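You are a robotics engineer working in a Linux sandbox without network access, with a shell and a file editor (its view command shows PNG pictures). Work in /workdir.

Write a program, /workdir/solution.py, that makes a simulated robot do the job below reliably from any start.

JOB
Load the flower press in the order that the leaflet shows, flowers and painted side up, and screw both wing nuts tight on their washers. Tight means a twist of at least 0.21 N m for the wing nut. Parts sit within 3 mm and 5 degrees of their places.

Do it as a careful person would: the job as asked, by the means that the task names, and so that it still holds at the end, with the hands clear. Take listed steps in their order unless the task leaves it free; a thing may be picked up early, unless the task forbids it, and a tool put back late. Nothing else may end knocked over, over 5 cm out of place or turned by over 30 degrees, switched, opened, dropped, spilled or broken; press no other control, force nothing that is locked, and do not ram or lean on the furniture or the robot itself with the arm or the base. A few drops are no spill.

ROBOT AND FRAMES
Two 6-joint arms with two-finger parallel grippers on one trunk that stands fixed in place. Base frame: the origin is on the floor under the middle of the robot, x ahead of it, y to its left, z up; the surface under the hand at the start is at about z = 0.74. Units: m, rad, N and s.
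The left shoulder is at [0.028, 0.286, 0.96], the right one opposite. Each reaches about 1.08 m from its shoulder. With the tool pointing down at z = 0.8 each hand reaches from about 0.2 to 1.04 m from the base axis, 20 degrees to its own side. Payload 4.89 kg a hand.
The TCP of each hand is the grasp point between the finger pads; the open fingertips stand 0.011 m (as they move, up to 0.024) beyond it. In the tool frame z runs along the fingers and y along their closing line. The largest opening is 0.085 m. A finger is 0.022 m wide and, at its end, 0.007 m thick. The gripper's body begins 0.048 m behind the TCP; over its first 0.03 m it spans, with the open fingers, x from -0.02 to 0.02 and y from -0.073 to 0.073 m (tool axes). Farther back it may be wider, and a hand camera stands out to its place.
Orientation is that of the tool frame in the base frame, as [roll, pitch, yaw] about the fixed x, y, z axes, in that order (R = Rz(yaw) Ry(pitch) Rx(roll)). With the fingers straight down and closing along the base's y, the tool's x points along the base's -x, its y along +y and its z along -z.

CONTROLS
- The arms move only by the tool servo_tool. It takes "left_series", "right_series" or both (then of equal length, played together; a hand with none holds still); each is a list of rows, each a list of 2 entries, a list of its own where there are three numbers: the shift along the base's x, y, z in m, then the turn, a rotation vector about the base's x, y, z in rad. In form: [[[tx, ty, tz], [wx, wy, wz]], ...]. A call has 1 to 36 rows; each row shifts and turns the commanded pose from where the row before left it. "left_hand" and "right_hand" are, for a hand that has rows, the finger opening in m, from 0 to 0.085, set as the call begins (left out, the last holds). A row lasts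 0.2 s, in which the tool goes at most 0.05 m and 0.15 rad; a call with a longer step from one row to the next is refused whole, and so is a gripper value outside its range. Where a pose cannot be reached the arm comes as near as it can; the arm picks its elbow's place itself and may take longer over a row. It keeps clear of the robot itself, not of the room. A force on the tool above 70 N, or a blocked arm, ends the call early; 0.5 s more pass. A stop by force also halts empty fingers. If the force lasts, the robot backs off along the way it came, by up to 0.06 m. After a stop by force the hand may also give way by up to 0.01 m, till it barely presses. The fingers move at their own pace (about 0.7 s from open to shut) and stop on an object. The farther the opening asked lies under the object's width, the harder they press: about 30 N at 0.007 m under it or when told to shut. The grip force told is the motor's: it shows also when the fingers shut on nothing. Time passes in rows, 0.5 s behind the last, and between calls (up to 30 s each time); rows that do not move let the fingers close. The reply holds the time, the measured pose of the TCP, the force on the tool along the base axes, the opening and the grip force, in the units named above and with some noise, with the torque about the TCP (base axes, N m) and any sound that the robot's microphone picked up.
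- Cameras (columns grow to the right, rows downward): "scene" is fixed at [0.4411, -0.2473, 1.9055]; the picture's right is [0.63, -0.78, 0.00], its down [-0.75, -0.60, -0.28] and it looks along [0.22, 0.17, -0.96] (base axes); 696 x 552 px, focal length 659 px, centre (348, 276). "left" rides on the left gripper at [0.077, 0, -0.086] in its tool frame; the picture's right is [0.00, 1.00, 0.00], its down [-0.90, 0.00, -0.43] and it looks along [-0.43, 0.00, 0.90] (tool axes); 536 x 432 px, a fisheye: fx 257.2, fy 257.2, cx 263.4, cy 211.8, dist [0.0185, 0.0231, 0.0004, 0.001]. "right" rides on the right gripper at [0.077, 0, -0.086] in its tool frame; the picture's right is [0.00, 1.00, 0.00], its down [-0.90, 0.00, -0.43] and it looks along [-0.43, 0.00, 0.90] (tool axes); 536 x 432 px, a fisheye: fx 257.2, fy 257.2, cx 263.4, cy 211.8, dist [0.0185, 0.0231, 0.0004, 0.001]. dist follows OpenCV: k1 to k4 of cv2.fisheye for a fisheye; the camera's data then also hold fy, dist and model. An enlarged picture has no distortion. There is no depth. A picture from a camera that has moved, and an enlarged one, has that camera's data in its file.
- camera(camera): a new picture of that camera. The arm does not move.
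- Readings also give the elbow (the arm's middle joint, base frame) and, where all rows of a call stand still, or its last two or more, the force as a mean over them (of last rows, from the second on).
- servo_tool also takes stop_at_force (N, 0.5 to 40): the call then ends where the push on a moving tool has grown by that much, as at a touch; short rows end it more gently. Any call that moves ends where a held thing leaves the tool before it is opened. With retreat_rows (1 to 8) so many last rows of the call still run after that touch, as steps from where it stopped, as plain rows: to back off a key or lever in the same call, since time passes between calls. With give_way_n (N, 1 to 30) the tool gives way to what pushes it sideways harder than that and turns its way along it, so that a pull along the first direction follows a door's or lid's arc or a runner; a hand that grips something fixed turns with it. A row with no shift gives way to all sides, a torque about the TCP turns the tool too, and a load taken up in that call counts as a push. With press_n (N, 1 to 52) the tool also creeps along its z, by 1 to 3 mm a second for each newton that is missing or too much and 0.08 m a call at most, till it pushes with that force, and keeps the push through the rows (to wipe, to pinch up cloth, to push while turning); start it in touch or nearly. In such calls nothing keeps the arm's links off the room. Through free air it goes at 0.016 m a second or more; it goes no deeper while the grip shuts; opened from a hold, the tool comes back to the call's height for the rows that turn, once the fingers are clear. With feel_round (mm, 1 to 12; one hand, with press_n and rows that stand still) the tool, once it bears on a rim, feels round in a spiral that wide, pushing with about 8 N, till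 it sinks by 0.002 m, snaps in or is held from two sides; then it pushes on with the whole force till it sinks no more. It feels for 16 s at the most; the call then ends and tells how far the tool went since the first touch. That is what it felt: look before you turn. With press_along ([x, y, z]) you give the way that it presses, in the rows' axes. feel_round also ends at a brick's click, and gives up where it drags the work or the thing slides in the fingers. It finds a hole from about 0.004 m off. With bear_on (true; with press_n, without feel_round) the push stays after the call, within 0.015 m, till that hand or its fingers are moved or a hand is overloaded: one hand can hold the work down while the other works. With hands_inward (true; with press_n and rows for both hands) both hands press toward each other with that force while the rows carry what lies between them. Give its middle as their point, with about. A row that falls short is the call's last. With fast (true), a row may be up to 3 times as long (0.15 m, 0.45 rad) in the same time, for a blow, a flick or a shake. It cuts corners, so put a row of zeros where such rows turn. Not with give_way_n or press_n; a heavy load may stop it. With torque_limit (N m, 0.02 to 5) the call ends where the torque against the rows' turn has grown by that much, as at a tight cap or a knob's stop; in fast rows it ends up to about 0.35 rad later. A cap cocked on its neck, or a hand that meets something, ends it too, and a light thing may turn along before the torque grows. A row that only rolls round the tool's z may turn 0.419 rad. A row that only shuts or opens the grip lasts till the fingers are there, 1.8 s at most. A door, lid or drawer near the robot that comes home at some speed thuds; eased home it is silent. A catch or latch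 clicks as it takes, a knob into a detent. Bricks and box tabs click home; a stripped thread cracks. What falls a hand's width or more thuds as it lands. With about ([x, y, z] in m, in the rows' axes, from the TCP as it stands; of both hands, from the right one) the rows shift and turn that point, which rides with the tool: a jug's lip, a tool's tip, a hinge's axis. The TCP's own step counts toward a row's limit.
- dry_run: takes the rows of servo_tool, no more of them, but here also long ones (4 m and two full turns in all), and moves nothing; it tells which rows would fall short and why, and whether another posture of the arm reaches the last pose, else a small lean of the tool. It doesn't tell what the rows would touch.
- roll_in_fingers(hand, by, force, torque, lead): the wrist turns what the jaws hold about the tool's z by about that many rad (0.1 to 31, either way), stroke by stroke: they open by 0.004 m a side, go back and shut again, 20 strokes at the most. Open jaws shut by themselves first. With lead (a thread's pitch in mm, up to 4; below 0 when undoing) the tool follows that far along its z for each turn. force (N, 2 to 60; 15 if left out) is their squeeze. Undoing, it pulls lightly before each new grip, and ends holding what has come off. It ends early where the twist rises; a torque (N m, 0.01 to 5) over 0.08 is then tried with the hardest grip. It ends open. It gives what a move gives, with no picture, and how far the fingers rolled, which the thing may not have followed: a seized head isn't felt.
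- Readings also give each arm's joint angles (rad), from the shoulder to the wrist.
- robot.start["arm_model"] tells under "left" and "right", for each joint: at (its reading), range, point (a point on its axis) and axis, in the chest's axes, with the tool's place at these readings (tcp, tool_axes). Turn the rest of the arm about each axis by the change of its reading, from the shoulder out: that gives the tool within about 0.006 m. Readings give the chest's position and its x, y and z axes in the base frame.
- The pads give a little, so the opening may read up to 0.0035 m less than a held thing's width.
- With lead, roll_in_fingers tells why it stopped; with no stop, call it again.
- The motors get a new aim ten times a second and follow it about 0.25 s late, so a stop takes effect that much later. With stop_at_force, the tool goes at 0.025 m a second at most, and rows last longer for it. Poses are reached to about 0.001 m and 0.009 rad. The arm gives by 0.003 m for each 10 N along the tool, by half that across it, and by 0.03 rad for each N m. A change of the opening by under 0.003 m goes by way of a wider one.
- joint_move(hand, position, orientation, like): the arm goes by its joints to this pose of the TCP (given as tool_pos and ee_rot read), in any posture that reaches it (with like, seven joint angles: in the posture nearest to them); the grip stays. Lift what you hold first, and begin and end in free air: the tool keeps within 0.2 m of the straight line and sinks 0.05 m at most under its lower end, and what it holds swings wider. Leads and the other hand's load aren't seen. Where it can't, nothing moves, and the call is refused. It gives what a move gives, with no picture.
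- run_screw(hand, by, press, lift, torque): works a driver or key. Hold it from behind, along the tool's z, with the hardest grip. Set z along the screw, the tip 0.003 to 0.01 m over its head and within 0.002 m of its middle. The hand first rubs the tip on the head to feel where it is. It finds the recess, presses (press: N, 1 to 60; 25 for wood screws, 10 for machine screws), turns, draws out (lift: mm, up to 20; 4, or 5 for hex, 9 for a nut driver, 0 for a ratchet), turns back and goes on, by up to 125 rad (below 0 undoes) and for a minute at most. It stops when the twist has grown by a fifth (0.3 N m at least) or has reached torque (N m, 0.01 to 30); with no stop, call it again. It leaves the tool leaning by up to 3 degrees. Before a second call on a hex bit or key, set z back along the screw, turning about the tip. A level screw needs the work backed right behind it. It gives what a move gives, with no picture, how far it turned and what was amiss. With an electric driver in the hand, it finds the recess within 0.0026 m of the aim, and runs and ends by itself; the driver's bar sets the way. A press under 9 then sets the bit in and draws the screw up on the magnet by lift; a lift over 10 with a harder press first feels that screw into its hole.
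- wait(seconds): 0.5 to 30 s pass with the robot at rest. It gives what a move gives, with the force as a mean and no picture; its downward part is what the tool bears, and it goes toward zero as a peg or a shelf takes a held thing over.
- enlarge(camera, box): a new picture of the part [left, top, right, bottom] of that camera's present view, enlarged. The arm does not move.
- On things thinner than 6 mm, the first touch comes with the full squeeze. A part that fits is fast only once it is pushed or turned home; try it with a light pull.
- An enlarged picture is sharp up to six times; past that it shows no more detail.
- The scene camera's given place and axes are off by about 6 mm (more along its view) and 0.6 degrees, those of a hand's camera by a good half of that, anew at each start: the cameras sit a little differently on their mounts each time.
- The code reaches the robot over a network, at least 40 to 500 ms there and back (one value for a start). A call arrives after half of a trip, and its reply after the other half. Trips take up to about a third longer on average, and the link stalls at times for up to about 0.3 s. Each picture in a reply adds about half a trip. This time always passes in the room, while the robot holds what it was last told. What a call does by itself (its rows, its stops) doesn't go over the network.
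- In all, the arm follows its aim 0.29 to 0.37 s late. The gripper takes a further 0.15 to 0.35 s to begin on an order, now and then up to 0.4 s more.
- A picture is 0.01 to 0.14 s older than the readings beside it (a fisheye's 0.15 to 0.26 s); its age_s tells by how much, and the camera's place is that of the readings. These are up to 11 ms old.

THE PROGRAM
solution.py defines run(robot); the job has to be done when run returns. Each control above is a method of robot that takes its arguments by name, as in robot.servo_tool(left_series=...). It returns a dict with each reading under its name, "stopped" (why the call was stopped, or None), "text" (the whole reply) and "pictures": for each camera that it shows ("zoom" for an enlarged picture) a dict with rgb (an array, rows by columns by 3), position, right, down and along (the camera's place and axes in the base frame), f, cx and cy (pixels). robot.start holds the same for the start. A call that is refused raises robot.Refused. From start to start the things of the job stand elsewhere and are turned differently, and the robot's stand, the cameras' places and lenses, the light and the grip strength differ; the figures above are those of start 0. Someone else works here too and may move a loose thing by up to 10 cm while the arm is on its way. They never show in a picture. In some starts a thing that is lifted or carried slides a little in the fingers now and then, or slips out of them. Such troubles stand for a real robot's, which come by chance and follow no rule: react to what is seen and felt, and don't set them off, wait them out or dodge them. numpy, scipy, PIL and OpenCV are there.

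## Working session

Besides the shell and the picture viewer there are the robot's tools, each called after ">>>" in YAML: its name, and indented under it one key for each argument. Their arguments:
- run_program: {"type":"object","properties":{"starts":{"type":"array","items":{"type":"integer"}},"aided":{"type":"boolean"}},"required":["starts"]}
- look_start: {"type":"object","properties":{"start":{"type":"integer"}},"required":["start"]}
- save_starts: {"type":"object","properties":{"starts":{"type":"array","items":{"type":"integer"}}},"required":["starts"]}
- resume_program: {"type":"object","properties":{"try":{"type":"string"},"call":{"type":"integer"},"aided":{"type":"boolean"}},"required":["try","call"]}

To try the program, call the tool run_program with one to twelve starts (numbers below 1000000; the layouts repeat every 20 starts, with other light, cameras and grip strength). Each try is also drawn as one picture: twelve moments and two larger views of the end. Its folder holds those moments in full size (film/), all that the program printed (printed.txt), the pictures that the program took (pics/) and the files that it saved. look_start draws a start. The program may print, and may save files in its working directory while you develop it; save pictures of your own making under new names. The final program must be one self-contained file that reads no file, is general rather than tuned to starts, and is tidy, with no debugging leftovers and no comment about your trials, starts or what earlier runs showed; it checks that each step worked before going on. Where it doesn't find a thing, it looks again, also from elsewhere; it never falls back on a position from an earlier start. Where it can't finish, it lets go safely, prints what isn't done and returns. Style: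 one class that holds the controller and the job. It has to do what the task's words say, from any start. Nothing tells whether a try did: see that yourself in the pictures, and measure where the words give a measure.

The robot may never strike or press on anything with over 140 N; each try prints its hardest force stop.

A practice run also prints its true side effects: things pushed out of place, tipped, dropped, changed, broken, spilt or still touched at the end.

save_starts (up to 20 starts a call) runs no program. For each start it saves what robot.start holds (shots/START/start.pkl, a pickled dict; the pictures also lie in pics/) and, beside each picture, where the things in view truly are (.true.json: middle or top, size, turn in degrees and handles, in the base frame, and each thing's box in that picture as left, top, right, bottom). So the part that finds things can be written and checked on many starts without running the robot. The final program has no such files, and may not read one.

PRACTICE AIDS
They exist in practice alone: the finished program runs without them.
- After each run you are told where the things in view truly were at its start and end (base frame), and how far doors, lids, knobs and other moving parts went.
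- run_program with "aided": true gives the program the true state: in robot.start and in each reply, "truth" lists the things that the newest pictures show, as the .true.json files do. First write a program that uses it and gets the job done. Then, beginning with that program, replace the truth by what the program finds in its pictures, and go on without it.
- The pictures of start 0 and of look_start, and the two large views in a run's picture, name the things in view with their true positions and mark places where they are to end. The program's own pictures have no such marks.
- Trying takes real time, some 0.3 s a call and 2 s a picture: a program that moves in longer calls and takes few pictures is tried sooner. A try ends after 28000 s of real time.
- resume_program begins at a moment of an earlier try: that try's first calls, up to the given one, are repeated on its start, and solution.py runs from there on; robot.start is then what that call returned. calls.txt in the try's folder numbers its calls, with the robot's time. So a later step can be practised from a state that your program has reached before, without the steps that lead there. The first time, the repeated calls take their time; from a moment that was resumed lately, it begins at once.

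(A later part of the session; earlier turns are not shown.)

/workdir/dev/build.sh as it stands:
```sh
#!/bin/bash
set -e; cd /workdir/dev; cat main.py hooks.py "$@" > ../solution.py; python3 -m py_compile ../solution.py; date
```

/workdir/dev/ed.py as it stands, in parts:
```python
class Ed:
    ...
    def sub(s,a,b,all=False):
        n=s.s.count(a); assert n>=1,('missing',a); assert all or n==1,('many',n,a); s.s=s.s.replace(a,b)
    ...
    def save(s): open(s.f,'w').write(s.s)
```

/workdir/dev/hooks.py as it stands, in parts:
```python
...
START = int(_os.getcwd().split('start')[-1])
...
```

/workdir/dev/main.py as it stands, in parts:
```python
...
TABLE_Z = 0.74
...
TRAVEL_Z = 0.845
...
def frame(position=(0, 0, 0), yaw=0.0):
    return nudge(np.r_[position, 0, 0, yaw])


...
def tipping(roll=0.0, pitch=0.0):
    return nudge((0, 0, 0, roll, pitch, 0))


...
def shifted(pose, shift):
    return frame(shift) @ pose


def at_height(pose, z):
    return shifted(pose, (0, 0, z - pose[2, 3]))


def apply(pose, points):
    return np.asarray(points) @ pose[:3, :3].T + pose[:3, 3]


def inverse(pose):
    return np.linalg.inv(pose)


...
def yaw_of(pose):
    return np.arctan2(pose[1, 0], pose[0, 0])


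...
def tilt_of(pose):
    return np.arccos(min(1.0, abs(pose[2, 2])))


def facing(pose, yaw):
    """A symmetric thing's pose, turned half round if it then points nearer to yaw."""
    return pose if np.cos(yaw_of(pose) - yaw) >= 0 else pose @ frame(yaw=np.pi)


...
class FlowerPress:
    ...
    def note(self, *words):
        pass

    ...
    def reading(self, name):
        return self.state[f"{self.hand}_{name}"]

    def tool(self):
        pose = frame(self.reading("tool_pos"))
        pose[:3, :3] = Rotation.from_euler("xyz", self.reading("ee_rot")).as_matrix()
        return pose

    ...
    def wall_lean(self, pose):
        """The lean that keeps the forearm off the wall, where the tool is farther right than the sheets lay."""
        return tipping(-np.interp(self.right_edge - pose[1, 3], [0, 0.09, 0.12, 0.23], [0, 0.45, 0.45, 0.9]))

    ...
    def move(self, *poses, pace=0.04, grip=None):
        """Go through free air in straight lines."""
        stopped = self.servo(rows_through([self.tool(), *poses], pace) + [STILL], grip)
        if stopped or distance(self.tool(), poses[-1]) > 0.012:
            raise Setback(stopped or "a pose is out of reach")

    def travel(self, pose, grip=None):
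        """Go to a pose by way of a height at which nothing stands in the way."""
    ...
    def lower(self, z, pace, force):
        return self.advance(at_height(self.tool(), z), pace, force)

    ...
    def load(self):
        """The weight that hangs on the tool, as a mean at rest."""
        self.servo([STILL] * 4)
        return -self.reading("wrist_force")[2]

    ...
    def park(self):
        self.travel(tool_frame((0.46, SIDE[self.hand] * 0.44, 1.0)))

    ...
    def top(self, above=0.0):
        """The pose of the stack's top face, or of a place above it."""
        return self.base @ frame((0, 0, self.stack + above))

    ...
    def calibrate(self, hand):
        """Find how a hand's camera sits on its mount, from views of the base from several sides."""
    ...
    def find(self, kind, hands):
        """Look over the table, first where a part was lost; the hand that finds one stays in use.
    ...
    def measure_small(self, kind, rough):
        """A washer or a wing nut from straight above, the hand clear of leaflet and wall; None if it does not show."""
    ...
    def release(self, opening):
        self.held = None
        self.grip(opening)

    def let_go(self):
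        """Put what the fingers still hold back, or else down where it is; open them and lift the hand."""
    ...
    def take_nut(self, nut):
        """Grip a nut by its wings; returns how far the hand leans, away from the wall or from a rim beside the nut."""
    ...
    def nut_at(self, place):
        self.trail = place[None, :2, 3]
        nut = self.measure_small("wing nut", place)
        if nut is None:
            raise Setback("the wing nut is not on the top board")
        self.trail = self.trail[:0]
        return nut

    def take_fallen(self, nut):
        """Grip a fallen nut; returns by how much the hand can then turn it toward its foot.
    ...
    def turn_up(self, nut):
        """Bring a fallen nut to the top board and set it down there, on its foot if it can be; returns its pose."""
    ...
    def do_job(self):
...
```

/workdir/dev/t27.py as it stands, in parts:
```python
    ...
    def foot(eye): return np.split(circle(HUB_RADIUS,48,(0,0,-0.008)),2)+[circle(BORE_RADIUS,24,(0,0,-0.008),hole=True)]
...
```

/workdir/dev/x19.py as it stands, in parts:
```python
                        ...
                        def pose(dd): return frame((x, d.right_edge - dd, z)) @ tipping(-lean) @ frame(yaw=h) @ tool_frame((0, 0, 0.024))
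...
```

```bash
cd /workdir/dev; python3 - <<'E'
import pickle
T=pickle.load(open('truth20.pkl','rb'))
for k in range(20):
    t=T[k]
    sheets=[x for x in t if any(w in x['name'] for w in('blotter','spacer','board')) and 'tray' not in x['name']]
    re=min(x['centre'][1] for x in sheets)
    print(k, round(re,3), [(x['name'][:3],round(x['centre'][0],2),round(re-x['centre'][1],3),round(x['centre'][2],3), round(x.get('yaw',0))) for x in t if ('nut' in x['name'] or 'washer' in x['name']) and 'tray' not in x['name'] and 'post' not in x['name'] and re-x['centre'][1]>-0.12])
print([x['name'] for x in T[0]])
E
grep WALL ../runs/043_start300/log.txt | cut -c1-100 | head -30
```

```text
0 -0.451 [('win', 0.77, 0.117, 0.749, -155)]
1 -0.494 [('win', 0.48, -0.05, 0.757, 147)]
2 -0.539 []
3 -0.474 []
4 -0.315 [('win', 0.57, -0.046, 0.757, -37)]
5 -0.475 []
6 -0.496 []
7 -0.455 []
8 -0.374 []
9 -0.491 []
10 -0.447 [('win', 0.61, 0.106, 0.749, 81)]
11 -0.573 []
12 -0.379 []
13 -0.491 []
14 -0.551 []
15 -0.425 [('win', 0.77, 0.13, 0.749, 87)]
16 -0.508 [('win', 0.76, 0.112, 0.749, -36)]
17 -0.394 []
18 -0.398 []
19 -0.379 []
['flower press base', 'corrugated spacer', 'flower blotter', 'pink blotter', 'corrugated spacer', 'flower blotter', 'pink blotter', 'corrugated spacer', 'press top board', 'washer', 'washer', 'wing nut', 'wing nut', 'blotter tray', 'spacer tray', 'flower press leaflet']
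[4 14s v0] WALL x 0.68 lean 0.45 h 0.0 z 0.83 d 0.224 : the force on the tool changed by as much as
[7 23s v0] WALL x 0.68 lean 0.45 h 0.0 z 0.777 d 0.148 : the arm was blocked (forearm on something o
[11 36s v0] WALL x 0.68 lean 0.45 h 1.57 z 0.83 d 0.218 : the force on the tool changed by as much a
[14 45s v0] WALL x 0.68 lean 0.45 h 1.57 z 0.777 d 0.147 : the arm was blocked (forearm on something
[18 57s v0] WALL x 0.68 lean 0.65 h 0.0 z 0.83 d 0.202 : the arm was blocked (forearm on something o
[21 65s v0] WALL x 0.68 lean 0.65 h 0.0 z 0.777 d 0.19 : the arm was blocked (forearm on something o
[25 78s v0] WALL x 0.68 lean 0.65 h 1.57 z 0.83 d 0.204 : the arm was blocked (forearm on something 
[28 86s v0] WALL x 0.68 lean 0.65 h 1.57 z 0.777 d 0.191 : the arm was blocked (forearm on something
[32 98s v0] WALL x 0.68 lean 0.85 h 0.0 z 0.83 d 0.228 : the arm was blocked (forearm on something o
[35 107s v0] WALL x 0.68 lean 0.85 h 0.0 z 0.777 d 0.229 : the arm was blocked (forearm on something
[39 119s v0] WALL x 0.68 lean 0.85 h 1.57 z 0.83 d 0.228 : the arm was blocked (forearm on something
[42 127s v0] WALL x 0.68 lean 0.85 h 1.57 z 0.777 d 0.228 : the arm was blocked (forearm on somethin
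[46 141s v0] WALL x 0.8 lean 0.45 h 0.0 z 0.83 d 0.209 : the arm was blocked (forearm on something o
[49 150s v0] WALL x 0.8 lean 0.45 h 0.0 z 0.777 d 0.149 : the arm was blocked (forearm on something 
[53 163s v0] WALL x 0.8 lean 0.45 h 1.57 z 0.83 d 0.218 : the force on the tool changed by as much a
[56 172s v0] WALL x 0.8 lean 0.45 h 1.57 z 0.777 d 0.15 : the arm was blocked (forearm on something 
[60 185s v0] WALL x 0.8 lean 0.65 h 0.0 z 0.83 d 0.213 : the arm was blocked (forearm on something o
[63 193s v0] WALL x 0.8 lean 0.65 h 0.0 z 0.777 d 0.184 : the arm was blocked (forearm on something 
[67 206s v0] WALL x 0.8 lean 0.65 h 1.57 z 0.83 d 0.211 : the arm was blocked (forearm on something 
[70 214s v0] WALL x 0.8 lean 0.65 h 1.57 z 0.777 d 0.195 : the arm was blocked (forearm on something
[74 225s v0] WALL x 0.8 lean 0.85 h 0.0 z 0.83 d 0.223 : the arm was blocked (forearm on something o
[77 234s v0] WALL x 0.8 lean 0.85 h 0.0 z 0.777 d 0.222 : the arm was blocked (forearm on something 
[81 245s v0] WALL x 0.8 lean 0.85 h 1.57 z 0.83 d 0.222 : the arm was blocked (forearm on something 
[84 254s v0] WALL x 0.8 lean 0.85 h 1.57 z 0.777 d 0.222 : the arm was blocked (forearm on something
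```

```bash
cd /workdir/dev; cp main.py main_v16.py; cat ed.py; cat > e32.py <<'E'
from ed import Ed
e = Ed()
e.sub('''        return tipping(-np.interp(self.right_edge - pose[1, 3], [0, 0.09, 0.12, 0.23], [0, 0.45, 0.45, 0.9]))
''', '''        return tipping(-np.interp(self.right_edge - pose[1, 3], [-0.02, 0.09], [0, 0.45]))

    def by_wall(self, thing):
        return thing[1, 3] < self.right_edge - 0.02
''')
e.sub('''        nut = facing(nut, 0.7 if tilt_of(self.wall_lean(nut)) > 0.5 else 0.9 * nut[1, 3])
''', '''        nut = facing(nut, 0.9 * nut[1, 3])
''')
e.sub('''    def take_fallen(self, nut):
        """Grip a fallen nut; returns by how much the hand can then turn it toward its foot.

        That takes the ends of its wings and a tipped hand. Without room for it, any grip from straight above will do.
        """
''', '''    def take_awkward(self, nut):
        """Grip a nut that has fallen or is by the wall; returns by how much the hand can then turn it toward its foot.

        That takes the ends of its wings and a tipped hand. Without room for it any grip will do: from straight above
        or, by the wall, with the hand tipped steeply away from it.
        """
''')
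e.sub('''        for place, pitch, shut, turn in grasps:
''', '''        if self.by_wall(nut):
            grasps = [(frame(ends[:3, 3], heading), 0.85, 0.0, 0.0) for heading in (1.57, 1.87, 1.27)]
        for place, pitch, shut, turn in grasps:
''')
e.sub('''self.reading("width") > shut + 0.003 and''', '''self.reading("width") > shut + 0.002 and''')
e.sub('''    def turn_up(self, nut):
        """Bring a fallen nut to the top board and set it down there, on its foot if it can be; returns its pose."""
        turn = self.take_fallen(nut)
''', '''    def bring_to_board(self, nut):
        """Set a nut that is awkward to grip on the top board, on its foot if it can be; returns its pose."""
        turn = self.take_awkward(nut)
''')
e.sub('''            if nut[2, 2] < 0:
                nut = self.turn_up(nut)
''', '''            if nut[2, 2] < 0 or self.by_wall(nut):
                nut = self.bring_to_board(nut)
''')
e.save()
E
python3 e32.py; grep -n "turn_up\|take_fallen" main.py
cat > x20.py <<'E'
# tipped grasp of standing nuts: at the real wall and on the open table (false right edge), random yaws
import random as _rd
_rng = _rd.Random(START)
def script(d):
    if START == 270 or START % 100 >= 70:
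        steps = list(d.steps()); i = [k for k, s in enumerate(steps) if s[0].startswith('tightening')][0]
        d.steps = lambda: steps[:i]
        return d.do_job()
    T = _pk.load(open('/workdir/dev/truth20.pkl', 'rb'))[START % 20]
    edge = min(t['centre'][1] for t in T if 'blotter' in t['name'] and 'tray' not in t['name']); d.far_edge = 0.8
    nuts = sorted((t['centre'] for t in T if 'nut' in t['name']), key=lambda c: c[1])
    wall = START % 20 in (0, 10, 15, 16)
    d.right_edge = edge
    d.calibrate('right')
    spot = nuts[0] if START % 20 != 14 else nuts[1]
    nut = d.measure_small('wing nut', frame((spot[0], spot[1], 0.753)))
    real = d.by_wall
    for k in range(8):
        if d.robot.t > 620: break
        yaw = yaw_of(facing(nut, 0.0)); where = np.round([nut[0, 3], edge - nut[1, 3], nut[2, 2]], 3)
        try:
            d.by_wall = lambda thing: True
            try: staged = d.bring_to_board(nut)
            finally: d.by_wall = real
            d.note('RESULT', where, 'yaw', round(yaw, 2), 'OK' if staged[2, 2] > 0 else 'FALLEN', np.round(apply(inverse(d.base), staged[:3, 3]), 3))
            nut = staged
        except Setback as s:
            d.note('RESULT', where, 'yaw', round(yaw, 2), 'FAIL', s); d.let_go()
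            nut = d.find('wing nut', ['right'])
        try:
            for _ in range(4):
                if nut[2, 2] < 0 or d.by_wall(nut): nut = d.bring_to_board(nut)
            d.take_nut(nut)
            if wall:
                place = frame(apply(d.top(0.008), (-0.024, 0, 0)), _rng.choice((-0.4, -0.2, 0, 0.2, 0.4, 1.57)))
            else:
                place = frame((spot[0], spot[1], 0.748), _rng.uniform(-1.5, 1.5))
            d.travel(shifted(place, (0, 0, 0.015)) @ inverse(d.held)); d.lower((place @ inverse(d.held))[2, 3] - 0.005, 0.003, 2); d.release(0.02)
            nut = d.nut_at(place)
            if wall:
                d.by_wall = lambda thing: True
                try: d.take_awkward(nut)
                finally: d.by_wall = real
                place = frame((spot[0] + _rng.uniform(-0.08, 0.03), edge - (0.205, 0.16, 0.19, 0.07)[k % 4], TABLE_Z), 1.57)
                d.move(at_height(d.tool(), 0.88))
                d.travel(shifted(place, (0, 0, 0.015)) @ inverse(d.held)); d.lower((place @ inverse(d.held))[2, 3] - 0.005, 0.003, 2); d.release(0.046)
                d.move(at_height(d.tool(), TRAVEL_Z))
                d.park()
                nut = d.find('wing nut', ['right']) if k % 2 == 0 else d.nut_at(shifted(place, (0, 0, 0.008)))
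        except Setback as s:
            d.note('harness', s); d.let_go(); nut = d.find('wing nut', ['right'])
E
./build.sh x20.py
```

```text
class Ed:
    def __init__(s,f='/workdir/dev/main.py'): s.f=f; s.s=open(f).read()
    def sub(s,a,b,all=False):
        n=s.s.count(a); assert n>=1,('missing',a); assert all or n==1,('many',n,a); s.s=s.s.replace(a,b)
    def between(s,a,b,new):
        i=s.s.index(a); j=s.s.index(b,i+1); s.s=s.s[:i]+new+s.s[j:]
    def method(s,name,new):
        import re
        m=re.search(r'^    def '+name+r'\(.*?(?=^    def |^    # ---|^\S)',s.s,re.S|re.M); assert m,name
        tail='\n\n' if s.s[m.end()]!=' ' else '\n'
        s.s=s.s[:m.start()]+(new.strip('\n')+'\n'+tail if new else '')+s.s[m.end():]
    def func(s,name,new):
        import re
        m=re.search(r'^def '+name+r'\(.*?(?=^def |^# ---|^class )',s.s,re.S|re.M); assert m,name
        s.s=s.s[:m.start()]+(new.strip('\n')+'\n\n\n' if new else '')+s.s[m.end():]
    def save(s): open(s.f,'w').write(s.s)
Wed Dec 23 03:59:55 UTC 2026
```

>>> run_program:
  starts: [270,375,376,380,400,410,415,416,403,405,406,407]
  aided: true

```text
start 270: the program ran to its end; ended at 636 s after 358 calls; force stops 0; side effects: none; picture: runs/044_start270/film.png
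truly, at the start (base frame, m): flower press base middle [0.573, -0.051, 0.77], turned -87.0 degrees; corrugated spacer middle [0.608, 0.132, 0.764], turned 8.0 degrees; flower blotter middle [0.597, 0.209, 0.763], turned 8.0 degrees; pink blotter middle [0.562, -0.213, 0.763], turned 1.0 degrees; corrugated spacer middle [0.563, -0.291, 0.764], turned 1.0 degrees; flower blotter middle [0.565, -0.447, 0.763], turned 1.0 degrees; pink blotter middle [0.574, 0.363, 0.763], turned 8.0 degrees; corrugated spacer middle [0.585, 0.286, 0.764], turned 8.0 degrees; press top board middle [0.564, -0.369, 0.767], turned 1.0 degrees; washer middle [0.489, 0.132, 0.762], turned -82.0 degrees; washer middle [0.444, -0.232, 0.762], turned -89.0 degrees; wing nut middle [0.469, -0.011, 0.749], turned -130.0 degrees; wing nut middle [0.609, -0.554, 0.749], turned 81.0 degrees; blotter tray middle [0.569, 0.245, 0.753], turned -82.0 degrees; spacer tray middle [0.541, -0.33, 0.753], turned -89.0 degrees; flower press leaflet middle [0.87, -0.01, 0.873], turned -101.0 degrees
truly, at the end (base frame, m): flower press base middle [0.573, -0.05, 0.77], turned -87.0 degrees; corrugated spacer middle [0.574, -0.051, 0.767], turned -87.0 degrees; flower blotter middle [0.573, -0.05, 0.762], turned -87.0 degrees; pink blotter middle [0.573, -0.051, 0.771], turned -87.0 degrees; corrugated spacer middle [0.573, -0.051, 0.774], turned -87.0 degrees; flower blotter middle [0.574, -0.05, 0.77], turned -87.0 degrees; pink blotter middle [0.574, -0.05, 0.764], turned -87.0 degrees; corrugated spacer middle [0.573, -0.051, 0.759], turned -87.0 degrees; press top board middle [0.573, -0.05, 0.781], turned -87.0 degrees; washer middle [0.576, -0.12, 0.786], turned -74.0 degrees; washer middle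 [0.57, 0.019, 0.786], turned -87.0 degrees; wing nut middle [0.57, 0.019, 0.802], turned -131.0 degrees; wing nut middle [0.577, -0.12, 0.802], turned 101.0 degrees; spacer tray middle [0.541, -0.33, 0.753], turned -89.0 degrees; blotter tray middle [0.569, 0.245, 0.753], turned -82.0 degrees
The press is loaded and both wing nuts are tight.

start 375: the program ran to its end; ended at 596 s after 353 calls; force stops 0; side effects: none; picture: runs/044_start375/film.png
truly, at the start (base frame, m): flower press base middle [0.755, -0.013, 0.77], turned -177.0 degrees; corrugated spacer middle [0.734, 0.15, 0.764], turned 3.0 degrees; flower blotter middle [0.73, 0.228, 0.763], turned 3.0 degrees; pink blotter middle [0.713, -0.192, 0.763], turned -1.0 degrees; corrugated spacer middle [0.712, -0.27, 0.764], turned -1.0 degrees; flower blotter middle [0.709, -0.426, 0.763], turned -1.0 degrees; pink blotter middle [0.722, 0.384, 0.763], turned 3.0 degrees; corrugated spacer middle [0.726, 0.306, 0.764], turned 3.0 degrees; press top board middle [0.71, -0.348, 0.767], turned -1.0 degrees; washer middle [0.616, 0.161, 0.762], turned -87.0 degrees; washer middle [0.595, -0.207, 0.762], turned -91.0 degrees; wing nut middle [0.542, -0.034, 0.749], turned 112.0 degrees; wing nut middle [0.774, -0.556, 0.749], turned 87.0 degrees; spacer tray middle [0.689, -0.308, 0.753], turned -91.0 degrees; blotter tray middle [0.706, 0.266, 0.753], turned -87.0 degrees
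truly, at the end (base frame, m): flower press base middle [0.753, -0.014, 0.77], turned -177.0 degrees; corrugated spacer middle [0.752, -0.014, 0.767], turned 3.0 degrees; flower blotter middle [0.752, -0.013, 0.762], turned 4.0 degrees; pink blotter middle [0.753, -0.014, 0.771], turned 4.0 degrees; corrugated spacer middle [0.752, -0.014, 0.774], turned 4.0 degrees; flower blotter middle [0.752, -0.014, 0.77], turned 3.0 degrees; pink blotter middle [0.753, -0.014, 0.764], turned 3.0 degrees; corrugated spacer middle [0.752, -0.013, 0.759], turned 4.0 degrees; press top board middle [0.753, -0.014, 0.781], turned 4.0 degrees; washer middle [0.683, -0.018, 0.786], turned -83.0 degrees; washer middle [0.823, -0.01, 0.786], turned -92.0 degrees; wing nut middle [0.683, -0.018, 0.802], turned 112.0 degrees; wing nut middle [0.822, -0.009, 0.802], turned 114.0 degrees; spacer tray middle [0.689, -0.308, 0.753], turned -91.0 degrees; blotter tray middle [0.706, 0.266, 0.753], turned -87.0 degrees
The press is loaded and both wing nuts are tight.

start 376: the program ran to its end; ended at 695 s after 338 calls; force stops 0; side effects: none; picture: runs/044_start376/film.png
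truly, at the start (base frame, m): flower press base middle [0.688, -0.11, 0.77], turned -78.0 degrees; corrugated spacer middle [0.749, 0.108, 0.764], turned 8.0 degrees; flower blotter middle [0.739, 0.185, 0.763], turned 8.0 degrees; pink blotter middle [0.749, -0.274, 0.763], turned 1.0 degrees; corrugated spacer middle [0.75, -0.352, 0.764], turned 1.0 degrees; flower blotter middle [0.753, -0.508, 0.763], turned 1.0 degrees; pink blotter middle [0.719, 0.34, 0.763], turned 8.0 degrees; corrugated spacer middle [0.729, 0.263, 0.764], turned 8.0 degrees; press top board middle [0.752, -0.43, 0.767], turned 1.0 degrees; washer middle [0.63, 0.109, 0.762], turned -82.0 degrees; washer middle [0.631, -0.293, 0.762], turned -89.0 degrees; wing nut middle [0.52, 0.08, 0.749], turned 140.0 degrees; wing nut middle [0.756, -0.62, 0.749], turned -36.0 degrees; blotter tray middle [0.712, 0.221, 0.753], turned -82.0 degrees; spacer tray middle [0.729, -0.391, 0.753], turned -89.0 degrees
truly, at the end (base frame, m): flower press base middle [0.688, -0.111, 0.77], turned -78.0 degrees; corrugated spacer middle [0.689, -0.111, 0.767], turned -78.0 degrees; flower blotter middle [0.688, -0.111, 0.762], turned -78.0 degrees; pink blotter middle [0.688, -0.11, 0.771], turned -78.0 degrees; corrugated spacer middle [0.688, -0.111, 0.774], turned -78.0 degrees; flower blotter middle [0.688, -0.111, 0.77], turned -78.0 degrees; pink blotter middle [0.689, -0.11, 0.764], turned -78.0 degrees; corrugated spacer middle [0.688, -0.11, 0.759], turned -78.0 degrees; press top board middle [0.689, -0.111, 0.781], turned -78.0 degrees; washer middle [0.674, -0.042, 0.786], turned -73.0 degrees; washer middle [0.703, -0.18, 0.786], turned -87.0 degrees; wing nut middle [0.674, -0.042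, 0.802], turned 140.0 degrees; wing nut middle [0.703, -0.179, 0.802], turned -32.0 degrees; spacer tray middle [0.729, -0.391, 0.753], turned -89.0 degrees; blotter tray middle [0.712, 0.221, 0.753], turned -82.0 degrees
The press is loaded and both wing nuts are tight.

start 380: the program ran to its end; ended at 670 s after 326 calls; force stops 0; side effects: none; picture: runs/044_start380/film.png
truly, at the start (base frame, m): flower press base middle [0.777, -0.057, 0.77], turned 37.0 degrees; corrugated spacer middle [0.726, 0.104, 0.764], turned -3.0 degrees; flower blotter middle [0.73, 0.182, 0.763], turned -3.0 degrees; pink blotter middle [0.719, -0.217, 0.763], turned -2.0 degrees; corrugated spacer middle [0.716, -0.295, 0.764], turned -2.0 degrees; flower blotter middle [0.709, -0.451, 0.763], turned -2.0 degrees; pink blotter middle [0.739, 0.338, 0.763], turned -3.0 degrees; corrugated spacer middle [0.735, 0.26, 0.764], turned -3.0 degrees; press top board middle [0.713, -0.373, 0.767], turned -2.0 degrees; washer middle [0.609, 0.128, 0.762], turned -93.0 degrees; washer middle [0.6, -0.229, 0.762], turned -92.0 degrees; wing nut middle [0.741, 0.455, 0.749], turned -106.0 degrees; wing nut middle [0.768, -0.568, 0.749], turned -155.0 degrees; spacer tray middle [0.692, -0.333, 0.753], turned -92.0 degrees; blotter tray middle [0.711, 0.222, 0.753], turned -93.0 degrees
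truly, at the end (base frame, m): flower press base middle [0.776, -0.057, 0.77], turned 37.0 degrees; corrugated spacer middle [0.776, -0.058, 0.767], turned 37.0 degrees; pink blotter middle [0.776, -0.058, 0.771], turned 37.0 degrees; corrugated spacer middle [0.776, -0.057, 0.774], turned 38.0 degrees; flower blotter middle [0.776, -0.057, 0.77], turned 37.0 degrees; pink blotter middle [0.776, -0.058, 0.764], turned 37.0 degrees; corrugated spacer middle [0.776, -0.057, 0.759], turned 37.0 degrees; press top board middle [0.777, -0.058, 0.781], turned 38.0 degrees; washer middle [0.721, -0.1, 0.786], turned -96.0 degrees; washer middle [0.832, -0.016, 0.786], turned -94.0 degrees; wing nut middle [0.72, -0.1, 0.802], turned -106.0 degrees; wing nut middle [0.832, -0.015, 0.802], turned -38.0 degrees; spacer tray middle [0.692, -0.333, 0.753], turned -92.0 degrees; blotter tray middle [0.711, 0.222, 0.753], turned -93.0 degrees
The press is loaded and both wing nuts are tight.

start 400: the program ran to its end; ended at 310 s after 223 calls; force stops 0; side effects: none; picture: runs/044_start400/film.png
truly, at the start (base frame, m): flower press base middle [0.777, -0.057, 0.77], turned 37.0 degrees; corrugated spacer middle [0.726, 0.104, 0.764], turned -3.0 degrees; flower blotter middle [0.73, 0.182, 0.763], turned -3.0 degrees; pink blotter middle [0.719, -0.217, 0.763], turned -2.0 degrees; corrugated spacer middle [0.716, -0.295, 0.764], turned -2.0 degrees; flower blotter middle [0.709, -0.451, 0.763], turned -2.0 degrees; pink blotter middle [0.739, 0.338, 0.763], turned -3.0 degrees; corrugated spacer middle [0.735, 0.26, 0.764], turned -3.0 degrees; press top board middle [0.713, -0.373, 0.767], turned -2.0 degrees; washer middle [0.609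, 0.128, 0.762], turned -93.0 degrees; washer middle [0.6, -0.229, 0.762], turned -92.0 degrees; wing nut middle [0.741, 0.455, 0.749], turned -106.0 degrees; wing nut middle [0.768, -0.568, 0.749], turned -155.0 degrees; blotter tray middle [0.711, 0.222, 0.753], turned -93.0 degrees; spacer tray middle [0.692, -0.333, 0.753], turned -92.0 degrees
truly, at the end (base frame, m): flower press base middle [0.777, -0.057, 0.77], turned 37.0 degrees; corrugated spacer middle [0.726, 0.104, 0.764], turned -3.0 degrees; flower blotter middle [0.73, 0.182, 0.763], turned -3.0 degrees; pink blotter middle [0.719, -0.217, 0.763], turned -2.0 degrees; corrugated spacer middle [0.716, -0.295, 0.764], turned -2.0 degrees; flower blotter middle [0.709, -0.451, 0.763], turned -2.0 degrees; pink blotter middle [0.739, 0.338, 0.763], turned -3.0 degrees; corrugated spacer middle [0.735, 0.26, 0.764], turned -3.0 degrees; press top board middle [0.713, -0.373, 0.767], turned -2.0 degrees; washer middle [0.609, 0.128, 0.762], turned -93.0 degrees; washer middle [0.6, -0.229, 0.762], turned -92.0 degrees; wing nut middle [0.741, 0.455, 0.749], turned -106.0 degrees; wing nut middle [0.749, -0.654, 0.749], turned 0.0 degrees; spacer tray middle [0.692, -0.333, 0.753], turned -92.0 degrees; flower press leaflet middle [1.0, -0.016, 0.873], turned -88.0 degrees; blotter tray middle [0.711, 0.222, 0.753], turned -93.0 degrees
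EXC ion.py", line 1580, in script
    d.note('harness', s); d.let_go(); nut = d.find('wing nut', ['right'])
                                            ~~~~~~^^^^^^^^^^^^^^^^^^^^^^^
  File "solution.py", line 889, in find
    raise Setback(f"no {kind} is in sight")
RuntimeError: no wing nut is in sight

start 410: the program ran to its end; ended at 624 s after 337 calls; force stops 0; side effects: none; picture: runs/044_start410/film.png
truly, at the start (base frame, m): flower press base middle [0.573, -0.051, 0.77], turned -87.0 degrees; corrugated spacer middle [0.608, 0.132, 0.764], turned 8.0 degrees; flower blotter middle [0.597, 0.209, 0.763], turned 8.0 degrees; pink blotter middle [0.562, -0.213, 0.763], turned 1.0 degrees; corrugated spacer middle [0.563, -0.291, 0.764], turned 1.0 degrees; flower blotter middle [0.565, -0.447, 0.763], turned 1.0 degrees; pink blotter middle [0.574, 0.363, 0.763], turned 8.0 degrees; corrugated spacer middle [0.585, 0.286, 0.764], turned 8.0 degrees; press top board middle [0.564, -0.369, 0.767], turned 1.0 degrees; washer middle [0.489, 0.132, 0.762], turned -82.0 degrees; washer middle [0.444, -0.232, 0.762], turned -89.0 degrees; wing nut middle [0.469, -0.011, 0.749], turned -130.0 degrees; wing nut middle [0.609, -0.554, 0.749], turned 81.0 degrees; spacer tray middle [0.541, -0.33, 0.753], turned -89.0 degrees; blotter tray middle [0.569, 0.245, 0.753], turned -82.0 degrees; flower press leaflet middle [0.87, -0.01, 0.873], turned -101.0 degrees
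truly, at the end (base frame, m): flower press base middle [0.572, -0.051, 0.77], turned -87.0 degrees; corrugated spacer middle [0.608, 0.132, 0.764], turned 8.0 degrees; flower blotter middle [0.597, 0.209, 0.763], turned 8.0 degrees; pink blotter middle [0.562, -0.213, 0.763], turned 1.0 degrees; corrugated spacer middle [0.563, -0.291, 0.764], turned 1.0 degrees; flower blotter middle [0.565, -0.447, 0.763], turned 1.0 degrees; pink blotter middle [0.574, 0.363, 0.763], turned 8.0 degrees; corrugated spacer middle [0.585, 0.286, 0.764], turned 8.0 degrees; press top board middle [0.564, -0.369, 0.767], turned 1.0 degrees; washer middle [0.489, 0.132, 0.762], turned -82.0 degrees; washer middle [0.444, -0.232, 0.762], turned -89.0 degrees; wing nut middle [0.469, -0.011, 0.749], turned -130.0 degrees; wing nut middle [0.546, -0.61, 0.749], turned 168.0 degrees; spacer tray middle [0.541, -0.33, 0.753], turned -89.0 degrees; blotter tray middle [0.569, 0.245, 0.753], turned -82.0 degrees

start 415: the program ran to its end; ended at 715 s after 343 calls; force stops 0; side effects: none; picture: runs/044_start415/film.png
truly, at the start (base frame, m): flower press base middle [0.755, -0.013, 0.77], turned -177.0 degrees; corrugated spacer middle [0.734, 0.15, 0.764], turned 3.0 degrees; flower blotter middle [0.73, 0.228, 0.763], turned 3.0 degrees; pink blotter middle [0.713, -0.192, 0.763], turned -1.0 degrees; corrugated spacer middle [0.712, -0.27, 0.764], turned -1.0 degrees; flower blotter middle [0.709, -0.426, 0.763], turned -1.0 degrees; pink blotter middle [0.722, 0.384, 0.763], turned 3.0 degrees; corrugated spacer middle [0.726, 0.306, 0.764], turned 3.0 degrees; press top board middle [0.71, -0.348, 0.767], turned -1.0 degrees; washer middle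 [0.616, 0.161, 0.762], turned -87.0 degrees; washer middle [0.595, -0.207, 0.762], turned -91.0 degrees; wing nut middle [0.542, -0.034, 0.749], turned 112.0 degrees; wing nut middle [0.774, -0.556, 0.749], turned 87.0 degrees; spacer tray middle [0.689, -0.308, 0.753], turned -91.0 degrees; blotter tray middle [0.706, 0.266, 0.753], turned -87.0 degrees
truly, at the end (base frame, m): flower press base middle [0.738, -0.018, 0.77], turned -168.0 degrees; corrugated spacer middle [0.734, 0.15, 0.764], turned 3.0 degrees; flower blotter middle [0.73, 0.228, 0.763], turned 3.0 degrees; pink blotter middle [0.713, -0.192, 0.763], turned -1.0 degrees; corrugated spacer middle [0.712, -0.27, 0.764], turned -1.0 degrees; flower blotter middle [0.709, -0.426, 0.763], turned -1.0 degrees; pink blotter middle [0.722, 0.384, 0.763], turned 3.0 degrees; corrugated spacer middle [0.726, 0.306, 0.764], turned 3.0 degrees; press top board middle [0.71, -0.348, 0.767], turned -1.0 degrees; washer middle [0.616, 0.161, 0.762], turned -87.0 degrees; washer middle [0.595, -0.207, 0.762], turned -91.0 degrees; wing nut middle [0.542, -0.034, 0.749], turned 112.0 degrees; wing nut middle [0.698, -0.583, 0.749], turned 73.0 degrees; spacer tray middle [0.689, -0.308, 0.753], turned -91.0 degrees; blotter tray middle [0.706, 0.266, 0.753], turned -87.0 degrees

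start 416: the program ran to its end; ended at 535 s after 340 calls; force stops 0; side effects: none; picture: runs/044_start416/film.png
truly, at the start (base frame, m): flower press base middle [0.688, -0.11, 0.77], turned -78.0 degrees; corrugated spacer middle [0.749, 0.108, 0.764], turned 8.0 degrees; flower blotter middle [0.739, 0.186, 0.763], turned 8.0 degrees; pink blotter middle [0.749, -0.274, 0.763], turned 1.0 degrees; corrugated spacer middle [0.751, -0.352, 0.764], turned 1.0 degrees; flower blotter middle [0.753, -0.508, 0.763], turned 1.0 degrees; pink blotter middle [0.719, 0.34, 0.763], turned 8.0 degrees; corrugated spacer middle [0.729, 0.263, 0.764], turned 8.0 degrees; press top board middle [0.752, -0.43, 0.767], turned 1.0 degrees; washer middle [0.63, 0.11, 0.762], turned -82.0 degrees; washer middle [0.631, -0.293, 0.762], turned -89.0 degrees; wing nut middle [0.52, 0.08, 0.749], turned 140.0 degrees; wing nut middle [0.756, -0.619, 0.749], turned -36.0 degrees; blotter tray middle [0.712, 0.221, 0.753], turned -82.0 degrees; spacer tray middle [0.729, -0.391, 0.753], turned -89.0 degrees
truly, at the end (base frame, m): flower press base middle [0.693, -0.107, 0.77], turned -82.0 degrees; corrugated spacer middle [0.749, 0.108, 0.764], turned 8.0 degrees; flower blotter middle [0.739, 0.186, 0.763], turned 8.0 degrees; pink blotter middle [0.749, -0.274, 0.763], turned 1.0 degrees; corrugated spacer middle [0.751, -0.352, 0.764], turned 1.0 degrees; flower blotter middle [0.753, -0.508, 0.763], turned 1.0 degrees; pink blotter middle [0.719, 0.34, 0.763], turned 8.0 degrees; corrugated spacer middle [0.729, 0.263, 0.764], turned 8.0 degrees; press top board middle [0.752, -0.43, 0.767], turned 1.0 degrees; washer middle [0.63, 0.11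, 0.762], turned -82.0 degrees; washer middle [0.631, -0.293, 0.762], turned -89.0 degrees; wing nut middle [0.783, -0.699, 0.749], turned 91.0 degrees; wing nut middle [0.765, -0.712, 0.749], turned 0.0 degrees; blotter tray middle [0.712, 0.221, 0.753], turned -82.0 degrees; flower press leaflet middle [0.992, -0.112, 0.873], turned -87.0 degrees
EXC ion.py", line 1580, in script
    d.note('harness', s); d.let_go(); nut = d.find('wing nut', ['right'])
                                            ~~~~~~^^^^^^^^^^^^^^^^^^^^^^^
  File "solution.py", line 889, in find
    raise Setback(f"no {kind} is in sight")
RuntimeError: no wing nut is in sight

start 403: the program ran to its end; ended at 584 s after 321 calls; force stops 0; side effects: none; picture: runs/044_start403/film.png
truly, at the start (base frame, m): flower press base middle [0.71, -0.023, 0.77], turned 156.0 degrees; corrugated spacer middle [0.672, 0.15, 0.764], turned 7.0 degrees; flower blotter middle [0.662, 0.228, 0.763], turned 7.0 degrees; pink blotter middle [0.71, -0.253, 0.763], turned -19.0 degrees; corrugated spacer middle [0.685, -0.326, 0.764], turned -19.0 degrees; flower blotter middle [0.635, -0.474, 0.763], turned -19.0 degrees; pink blotter middle [0.643, 0.382, 0.763], turned 7.0 degrees; corrugated spacer middle [0.653, 0.305, 0.764], turned 7.0 degrees; press top board middle [0.66, -0.4, 0.767], turned -19.0 degrees; washer middle [0.553, 0.153, 0.762], turned -83.0 degrees; washer middle [0.593, -0.231, 0.762], turned -109.0 degrees; wing nut middle [0.543, -0.093, 0.749], turned -100.0 degrees; wing nut middle [0.515, 0.05, 0.749], turned -170.0 degrees; blotter tray middle [0.636, 0.264, 0.753], turned -83.0 degrees; spacer tray middle [0.652, -0.356, 0.753], turned -109.0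 degrees
truly, at the end (base frame, m): flower press base middle [0.695, -0.024, 0.77], turned 164.0 degrees; corrugated spacer middle [0.672, 0.15, 0.764], turned 7.0 degrees; flower blotter middle [0.662, 0.228, 0.763], turned 7.0 degrees; pink blotter middle [0.71, -0.253, 0.763], turned -19.0 degrees; corrugated spacer middle [0.685, -0.326, 0.764], turned -19.0 degrees; flower blotter middle [0.635, -0.474, 0.763], turned -19.0 degrees; pink blotter middle [0.643, 0.382, 0.763], turned 7.0 degrees; corrugated spacer middle [0.653, 0.305, 0.764], turned 7.0 degrees; press top board middle [0.66, -0.4, 0.767], turned -19.0 degrees; washer middle [0.553, 0.153, 0.762], turned -83.0 degrees; washer middle [0.593, -0.231, 0.762], turned -109.0 degrees; wing nut middle [0.729, 0.026, 0.749], turned -18.0 degrees; wing nut middle [0.545, -0.095, 0.749], turned 176.0 degrees; spacer tray middle [0.652, -0.356, 0.753], turned -109.0 degrees; flower press leaflet middle [0.959, -0.136, 0.873], turned -89.0 degrees; blotter tray middle [0.636, 0.264, 0.753], turned -83.0 degrees

start 405: the program ran to its end; ended at 623 s after 292 calls; force stops 0; side effects: none; picture: runs/044_start405/film.png
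truly, at the start (base frame, m): flower press base middle [0.575, -0.084, 0.77], turned -174.0 degrees; corrugated spacer middle [0.627, 0.167, 0.764], turned -3.0 degrees; flower blotter middle [0.632, 0.245, 0.763], turned -3.0 degrees; pink blotter middle [0.655, -0.245, 0.763], turned -10.0 degrees; corrugated spacer middle [0.641, -0.321, 0.764], turned -10.0 degrees; flower blotter middle [0.614, -0.475, 0.763], turned -10.0 degrees; pink blotter middle [0.641, 0.4, 0.763], turned -3.0 degrees; corrugated spacer middle [0.636, 0.323, 0.764], turned -3.0 degrees; press top board middle [0.627, -0.398, 0.767], turned -10.0 degrees; washer middle [0.51, 0.191, 0.762], turned -93.0 degrees; washer middle [0.536, -0.24, 0.762], turned -100.0 degrees; wing nut middle [0.424, 0.202, 0.749], turned 117.0 degrees; wing nut middle [0.423, -0.277, 0.749], turned 111.0 degrees; blotter tray middle [0.612, 0.285, 0.753], turned -93.0 degrees; spacer tray middle [0.613, -0.356, 0.753], turned -100.0 degrees; flower press leaflet middle [0.909, 0.028, 0.873], turned -95.0 degrees
truly, at the end (base frame, m): flower press base middle [0.575, -0.084, 0.77], turned -174.0 degrees; corrugated spacer middle [0.627, 0.167, 0.764], turned -3.0 degrees; flower blotter middle [0.632, 0.245, 0.763], turned -3.0 degrees; pink blotter middle [0.655, -0.245, 0.763], turned -10.0 degrees; corrugated spacer middle [0.641, -0.321, 0.764], turned -10.0 degrees; flower blotter middle [0.614, -0.475, 0.763], turned -10.0 degrees; pink blotter middle [0.641, 0.4, 0.763], turned -3.0 degrees; corrugated spacer middle [0.636, 0.323, 0.764], turned -3.0 degrees; press top board middle [0.627, -0.398, 0.767], turned -10.0 degrees; washer middle [0.51, 0.191, 0.762], turned -93.0 degrees; washer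 middle [0.536, -0.24, 0.762], turned -100.0 degrees; wing nut middle [0.424, 0.202, 0.749], turned 117.0 degrees; wing nut middle [0.424, -0.277, 0.749], turned 111.0 degrees; spacer tray middle [0.613, -0.356, 0.753], turned -100.0 degrees; blotter tray middle [0.612, 0.285, 0.753], turned -93.0 degrees

start 406: the program ran to its end; ended at 608 s after 284 calls; force stops 0; side effects: none; picture: runs/044_start406/film.png
truly, at the start (base frame, m): flower press base middle [0.761, -0.079, 0.77], turned 165.0 degrees; corrugated spacer middle [0.741, 0.128, 0.764], turned 9.0 degrees; flower blotter middle [0.729, 0.205, 0.763], turned 9.0 degrees; pink blotter middle [0.749, -0.263, 0.763], turned -6.0 degrees; corrugated spacer middle [0.741, -0.34, 0.764], turned -6.0 degrees; flower blotter middle [0.726, -0.496, 0.763], turned -6.0 degrees; pink blotter middle [0.704, 0.359, 0.763], turned 9.0 degrees; corrugated spacer middle [0.716, 0.282, 0.764], turned 9.0 degrees; press top board middle [0.734, -0.418, 0.767], turned -6.0 degrees; washer middle [0.622, 0.126, 0.762], turned -81.0 degrees; washer middle [0.63, -0.268, 0.762], turned -96.0 degrees; wing nut middle [0.563, -0.009, 0.749], turned 157.0 degrees; wing nut middle [0.564, -0.141, 0.749], turned -29.0 degrees; blotter tray middle [0.701, 0.24, 0.753], turned -81.0 degrees; spacer tray middle [0.716, -0.377, 0.753], turned -96.0 degrees
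truly, at the end (base frame, m): flower press base middle [0.749, -0.078, 0.77], turned 169.0 degrees; corrugated spacer middle [0.741, 0.128, 0.764], turned 9.0 degrees; flower blotter middle [0.729, 0.205, 0.763], turned 9.0 degrees; pink blotter middle [0.749, -0.263, 0.763], turned -6.0 degrees; corrugated spacer middle [0.741, -0.34, 0.764], turned -6.0 degrees; flower blotter middle [0.726, -0.496, 0.763], turned -6.0 degrees; pink blotter middle [0.704, 0.359, 0.763], turned 9.0 degrees; corrugated spacer middle [0.716, 0.282, 0.764], turned 9.0 degrees; press top board middle [0.734, -0.418, 0.767], turned -6.0 degrees; washer middle [0.622, 0.126, 0.762], turned -81.0 degrees; washer middle [0.63, -0.268, 0.762], turned -96.0 degrees; wing nut middle [0.563, -0.009, 0.749], turned 157.0 degrees; wing nut middle [0.565, -0.141, 0.749], turned 66.0 degrees; spacer tray middle [0.716, -0.377, 0.753], turned -96.0 degrees; flower press leaflet middle [1.001, -0.016, 0.873], turned -97.0 degrees; blotter tray middle [0.701, 0.24, 0.753], turned -81.0 degrees

start 407: the program ran to its end; ended at 531 s after 268 calls; force stops 0; side effects: none; picture: runs/044_start407/film.png
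truly, at the start (base frame, m): flower press base middle [0.651, 0.041, 0.77], turned 36.0 degrees; corrugated spacer middle [0.642, 0.217, 0.764], turned -1.0 degrees; flower blotter middle [0.644, 0.295, 0.763], turned -1.0 degrees; pink blotter middle [0.661, -0.221, 0.763], turned 2.0 degrees; corrugated spacer middle [0.663, -0.299, 0.764], turned 2.0 degrees; flower blotter middle [0.667, -0.455, 0.763], turned 2.0 degrees; pink blotter middle [0.647, 0.451, 0.763], turned -1.0 degrees; corrugated spacer middle [0.646, 0.373, 0.764], turned -1.0 degrees; press top board middle [0.665, -0.377, 0.767], turned 2.0 degrees; washer middle [0.525, 0.236, 0.762], turned -91.0 degrees; washer middle [0.543, -0.241, 0.762], turned -88.0 degrees; wing nut middle [0.442, 0.333, 0.749], turned 151.0 degrees; wing nut middle [0.456, -0.027, 0.749], turned 137.0 degrees; blotter tray middle [0.623, 0.334, 0.753], turned -91.0 degrees; spacer tray middle [0.642, -0.338, 0.753], turned -88.0 degrees; flower press leaflet middle [0.897, 0.075, 0.873], turned -91.0 degrees
truly, at the end (base frame, m): flower press base middle [0.651, 0.041, 0.77], turned 36.0 degrees; corrugated spacer middle [0.642, 0.217, 0.764], turned -1.0 degrees; flower blotter middle [0.644, 0.295, 0.763], turned -1.0 degrees; pink blotter middle [0.661, -0.221, 0.763], turned 2.0 degrees; corrugated spacer middle [0.663, -0.299, 0.764], turned 2.0 degrees; flower blotter middle [0.667, -0.455, 0.763], turned 2.0 degrees; pink blotter middle [0.647, 0.451, 0.763], turned -1.0 degrees; corrugated spacer middle [0.646, 0.373, 0.764], turned -1.0 degrees; press top board middle [0.665, -0.377, 0.767], turned 2.0 degrees; washer middle [0.525, 0.236, 0.762], turned -91.0 degrees; washer middle [0.543,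 -0.241, 0.762], turned -88.0 degrees; wing nut middle [0.442, 0.333, 0.749], turned 151.0 degrees; wing nut middle [0.456, -0.027, 0.749], turned -179.0 degrees; blotter tray middle [0.623, 0.334, 0.753], turned -91.0 degrees; spacer tray middle [0.642, -0.338, 0.753], turned -88.0 degrees; flower press leaflet middle [0.897, 0.075, 0.873], turned -91.0 degrees
```

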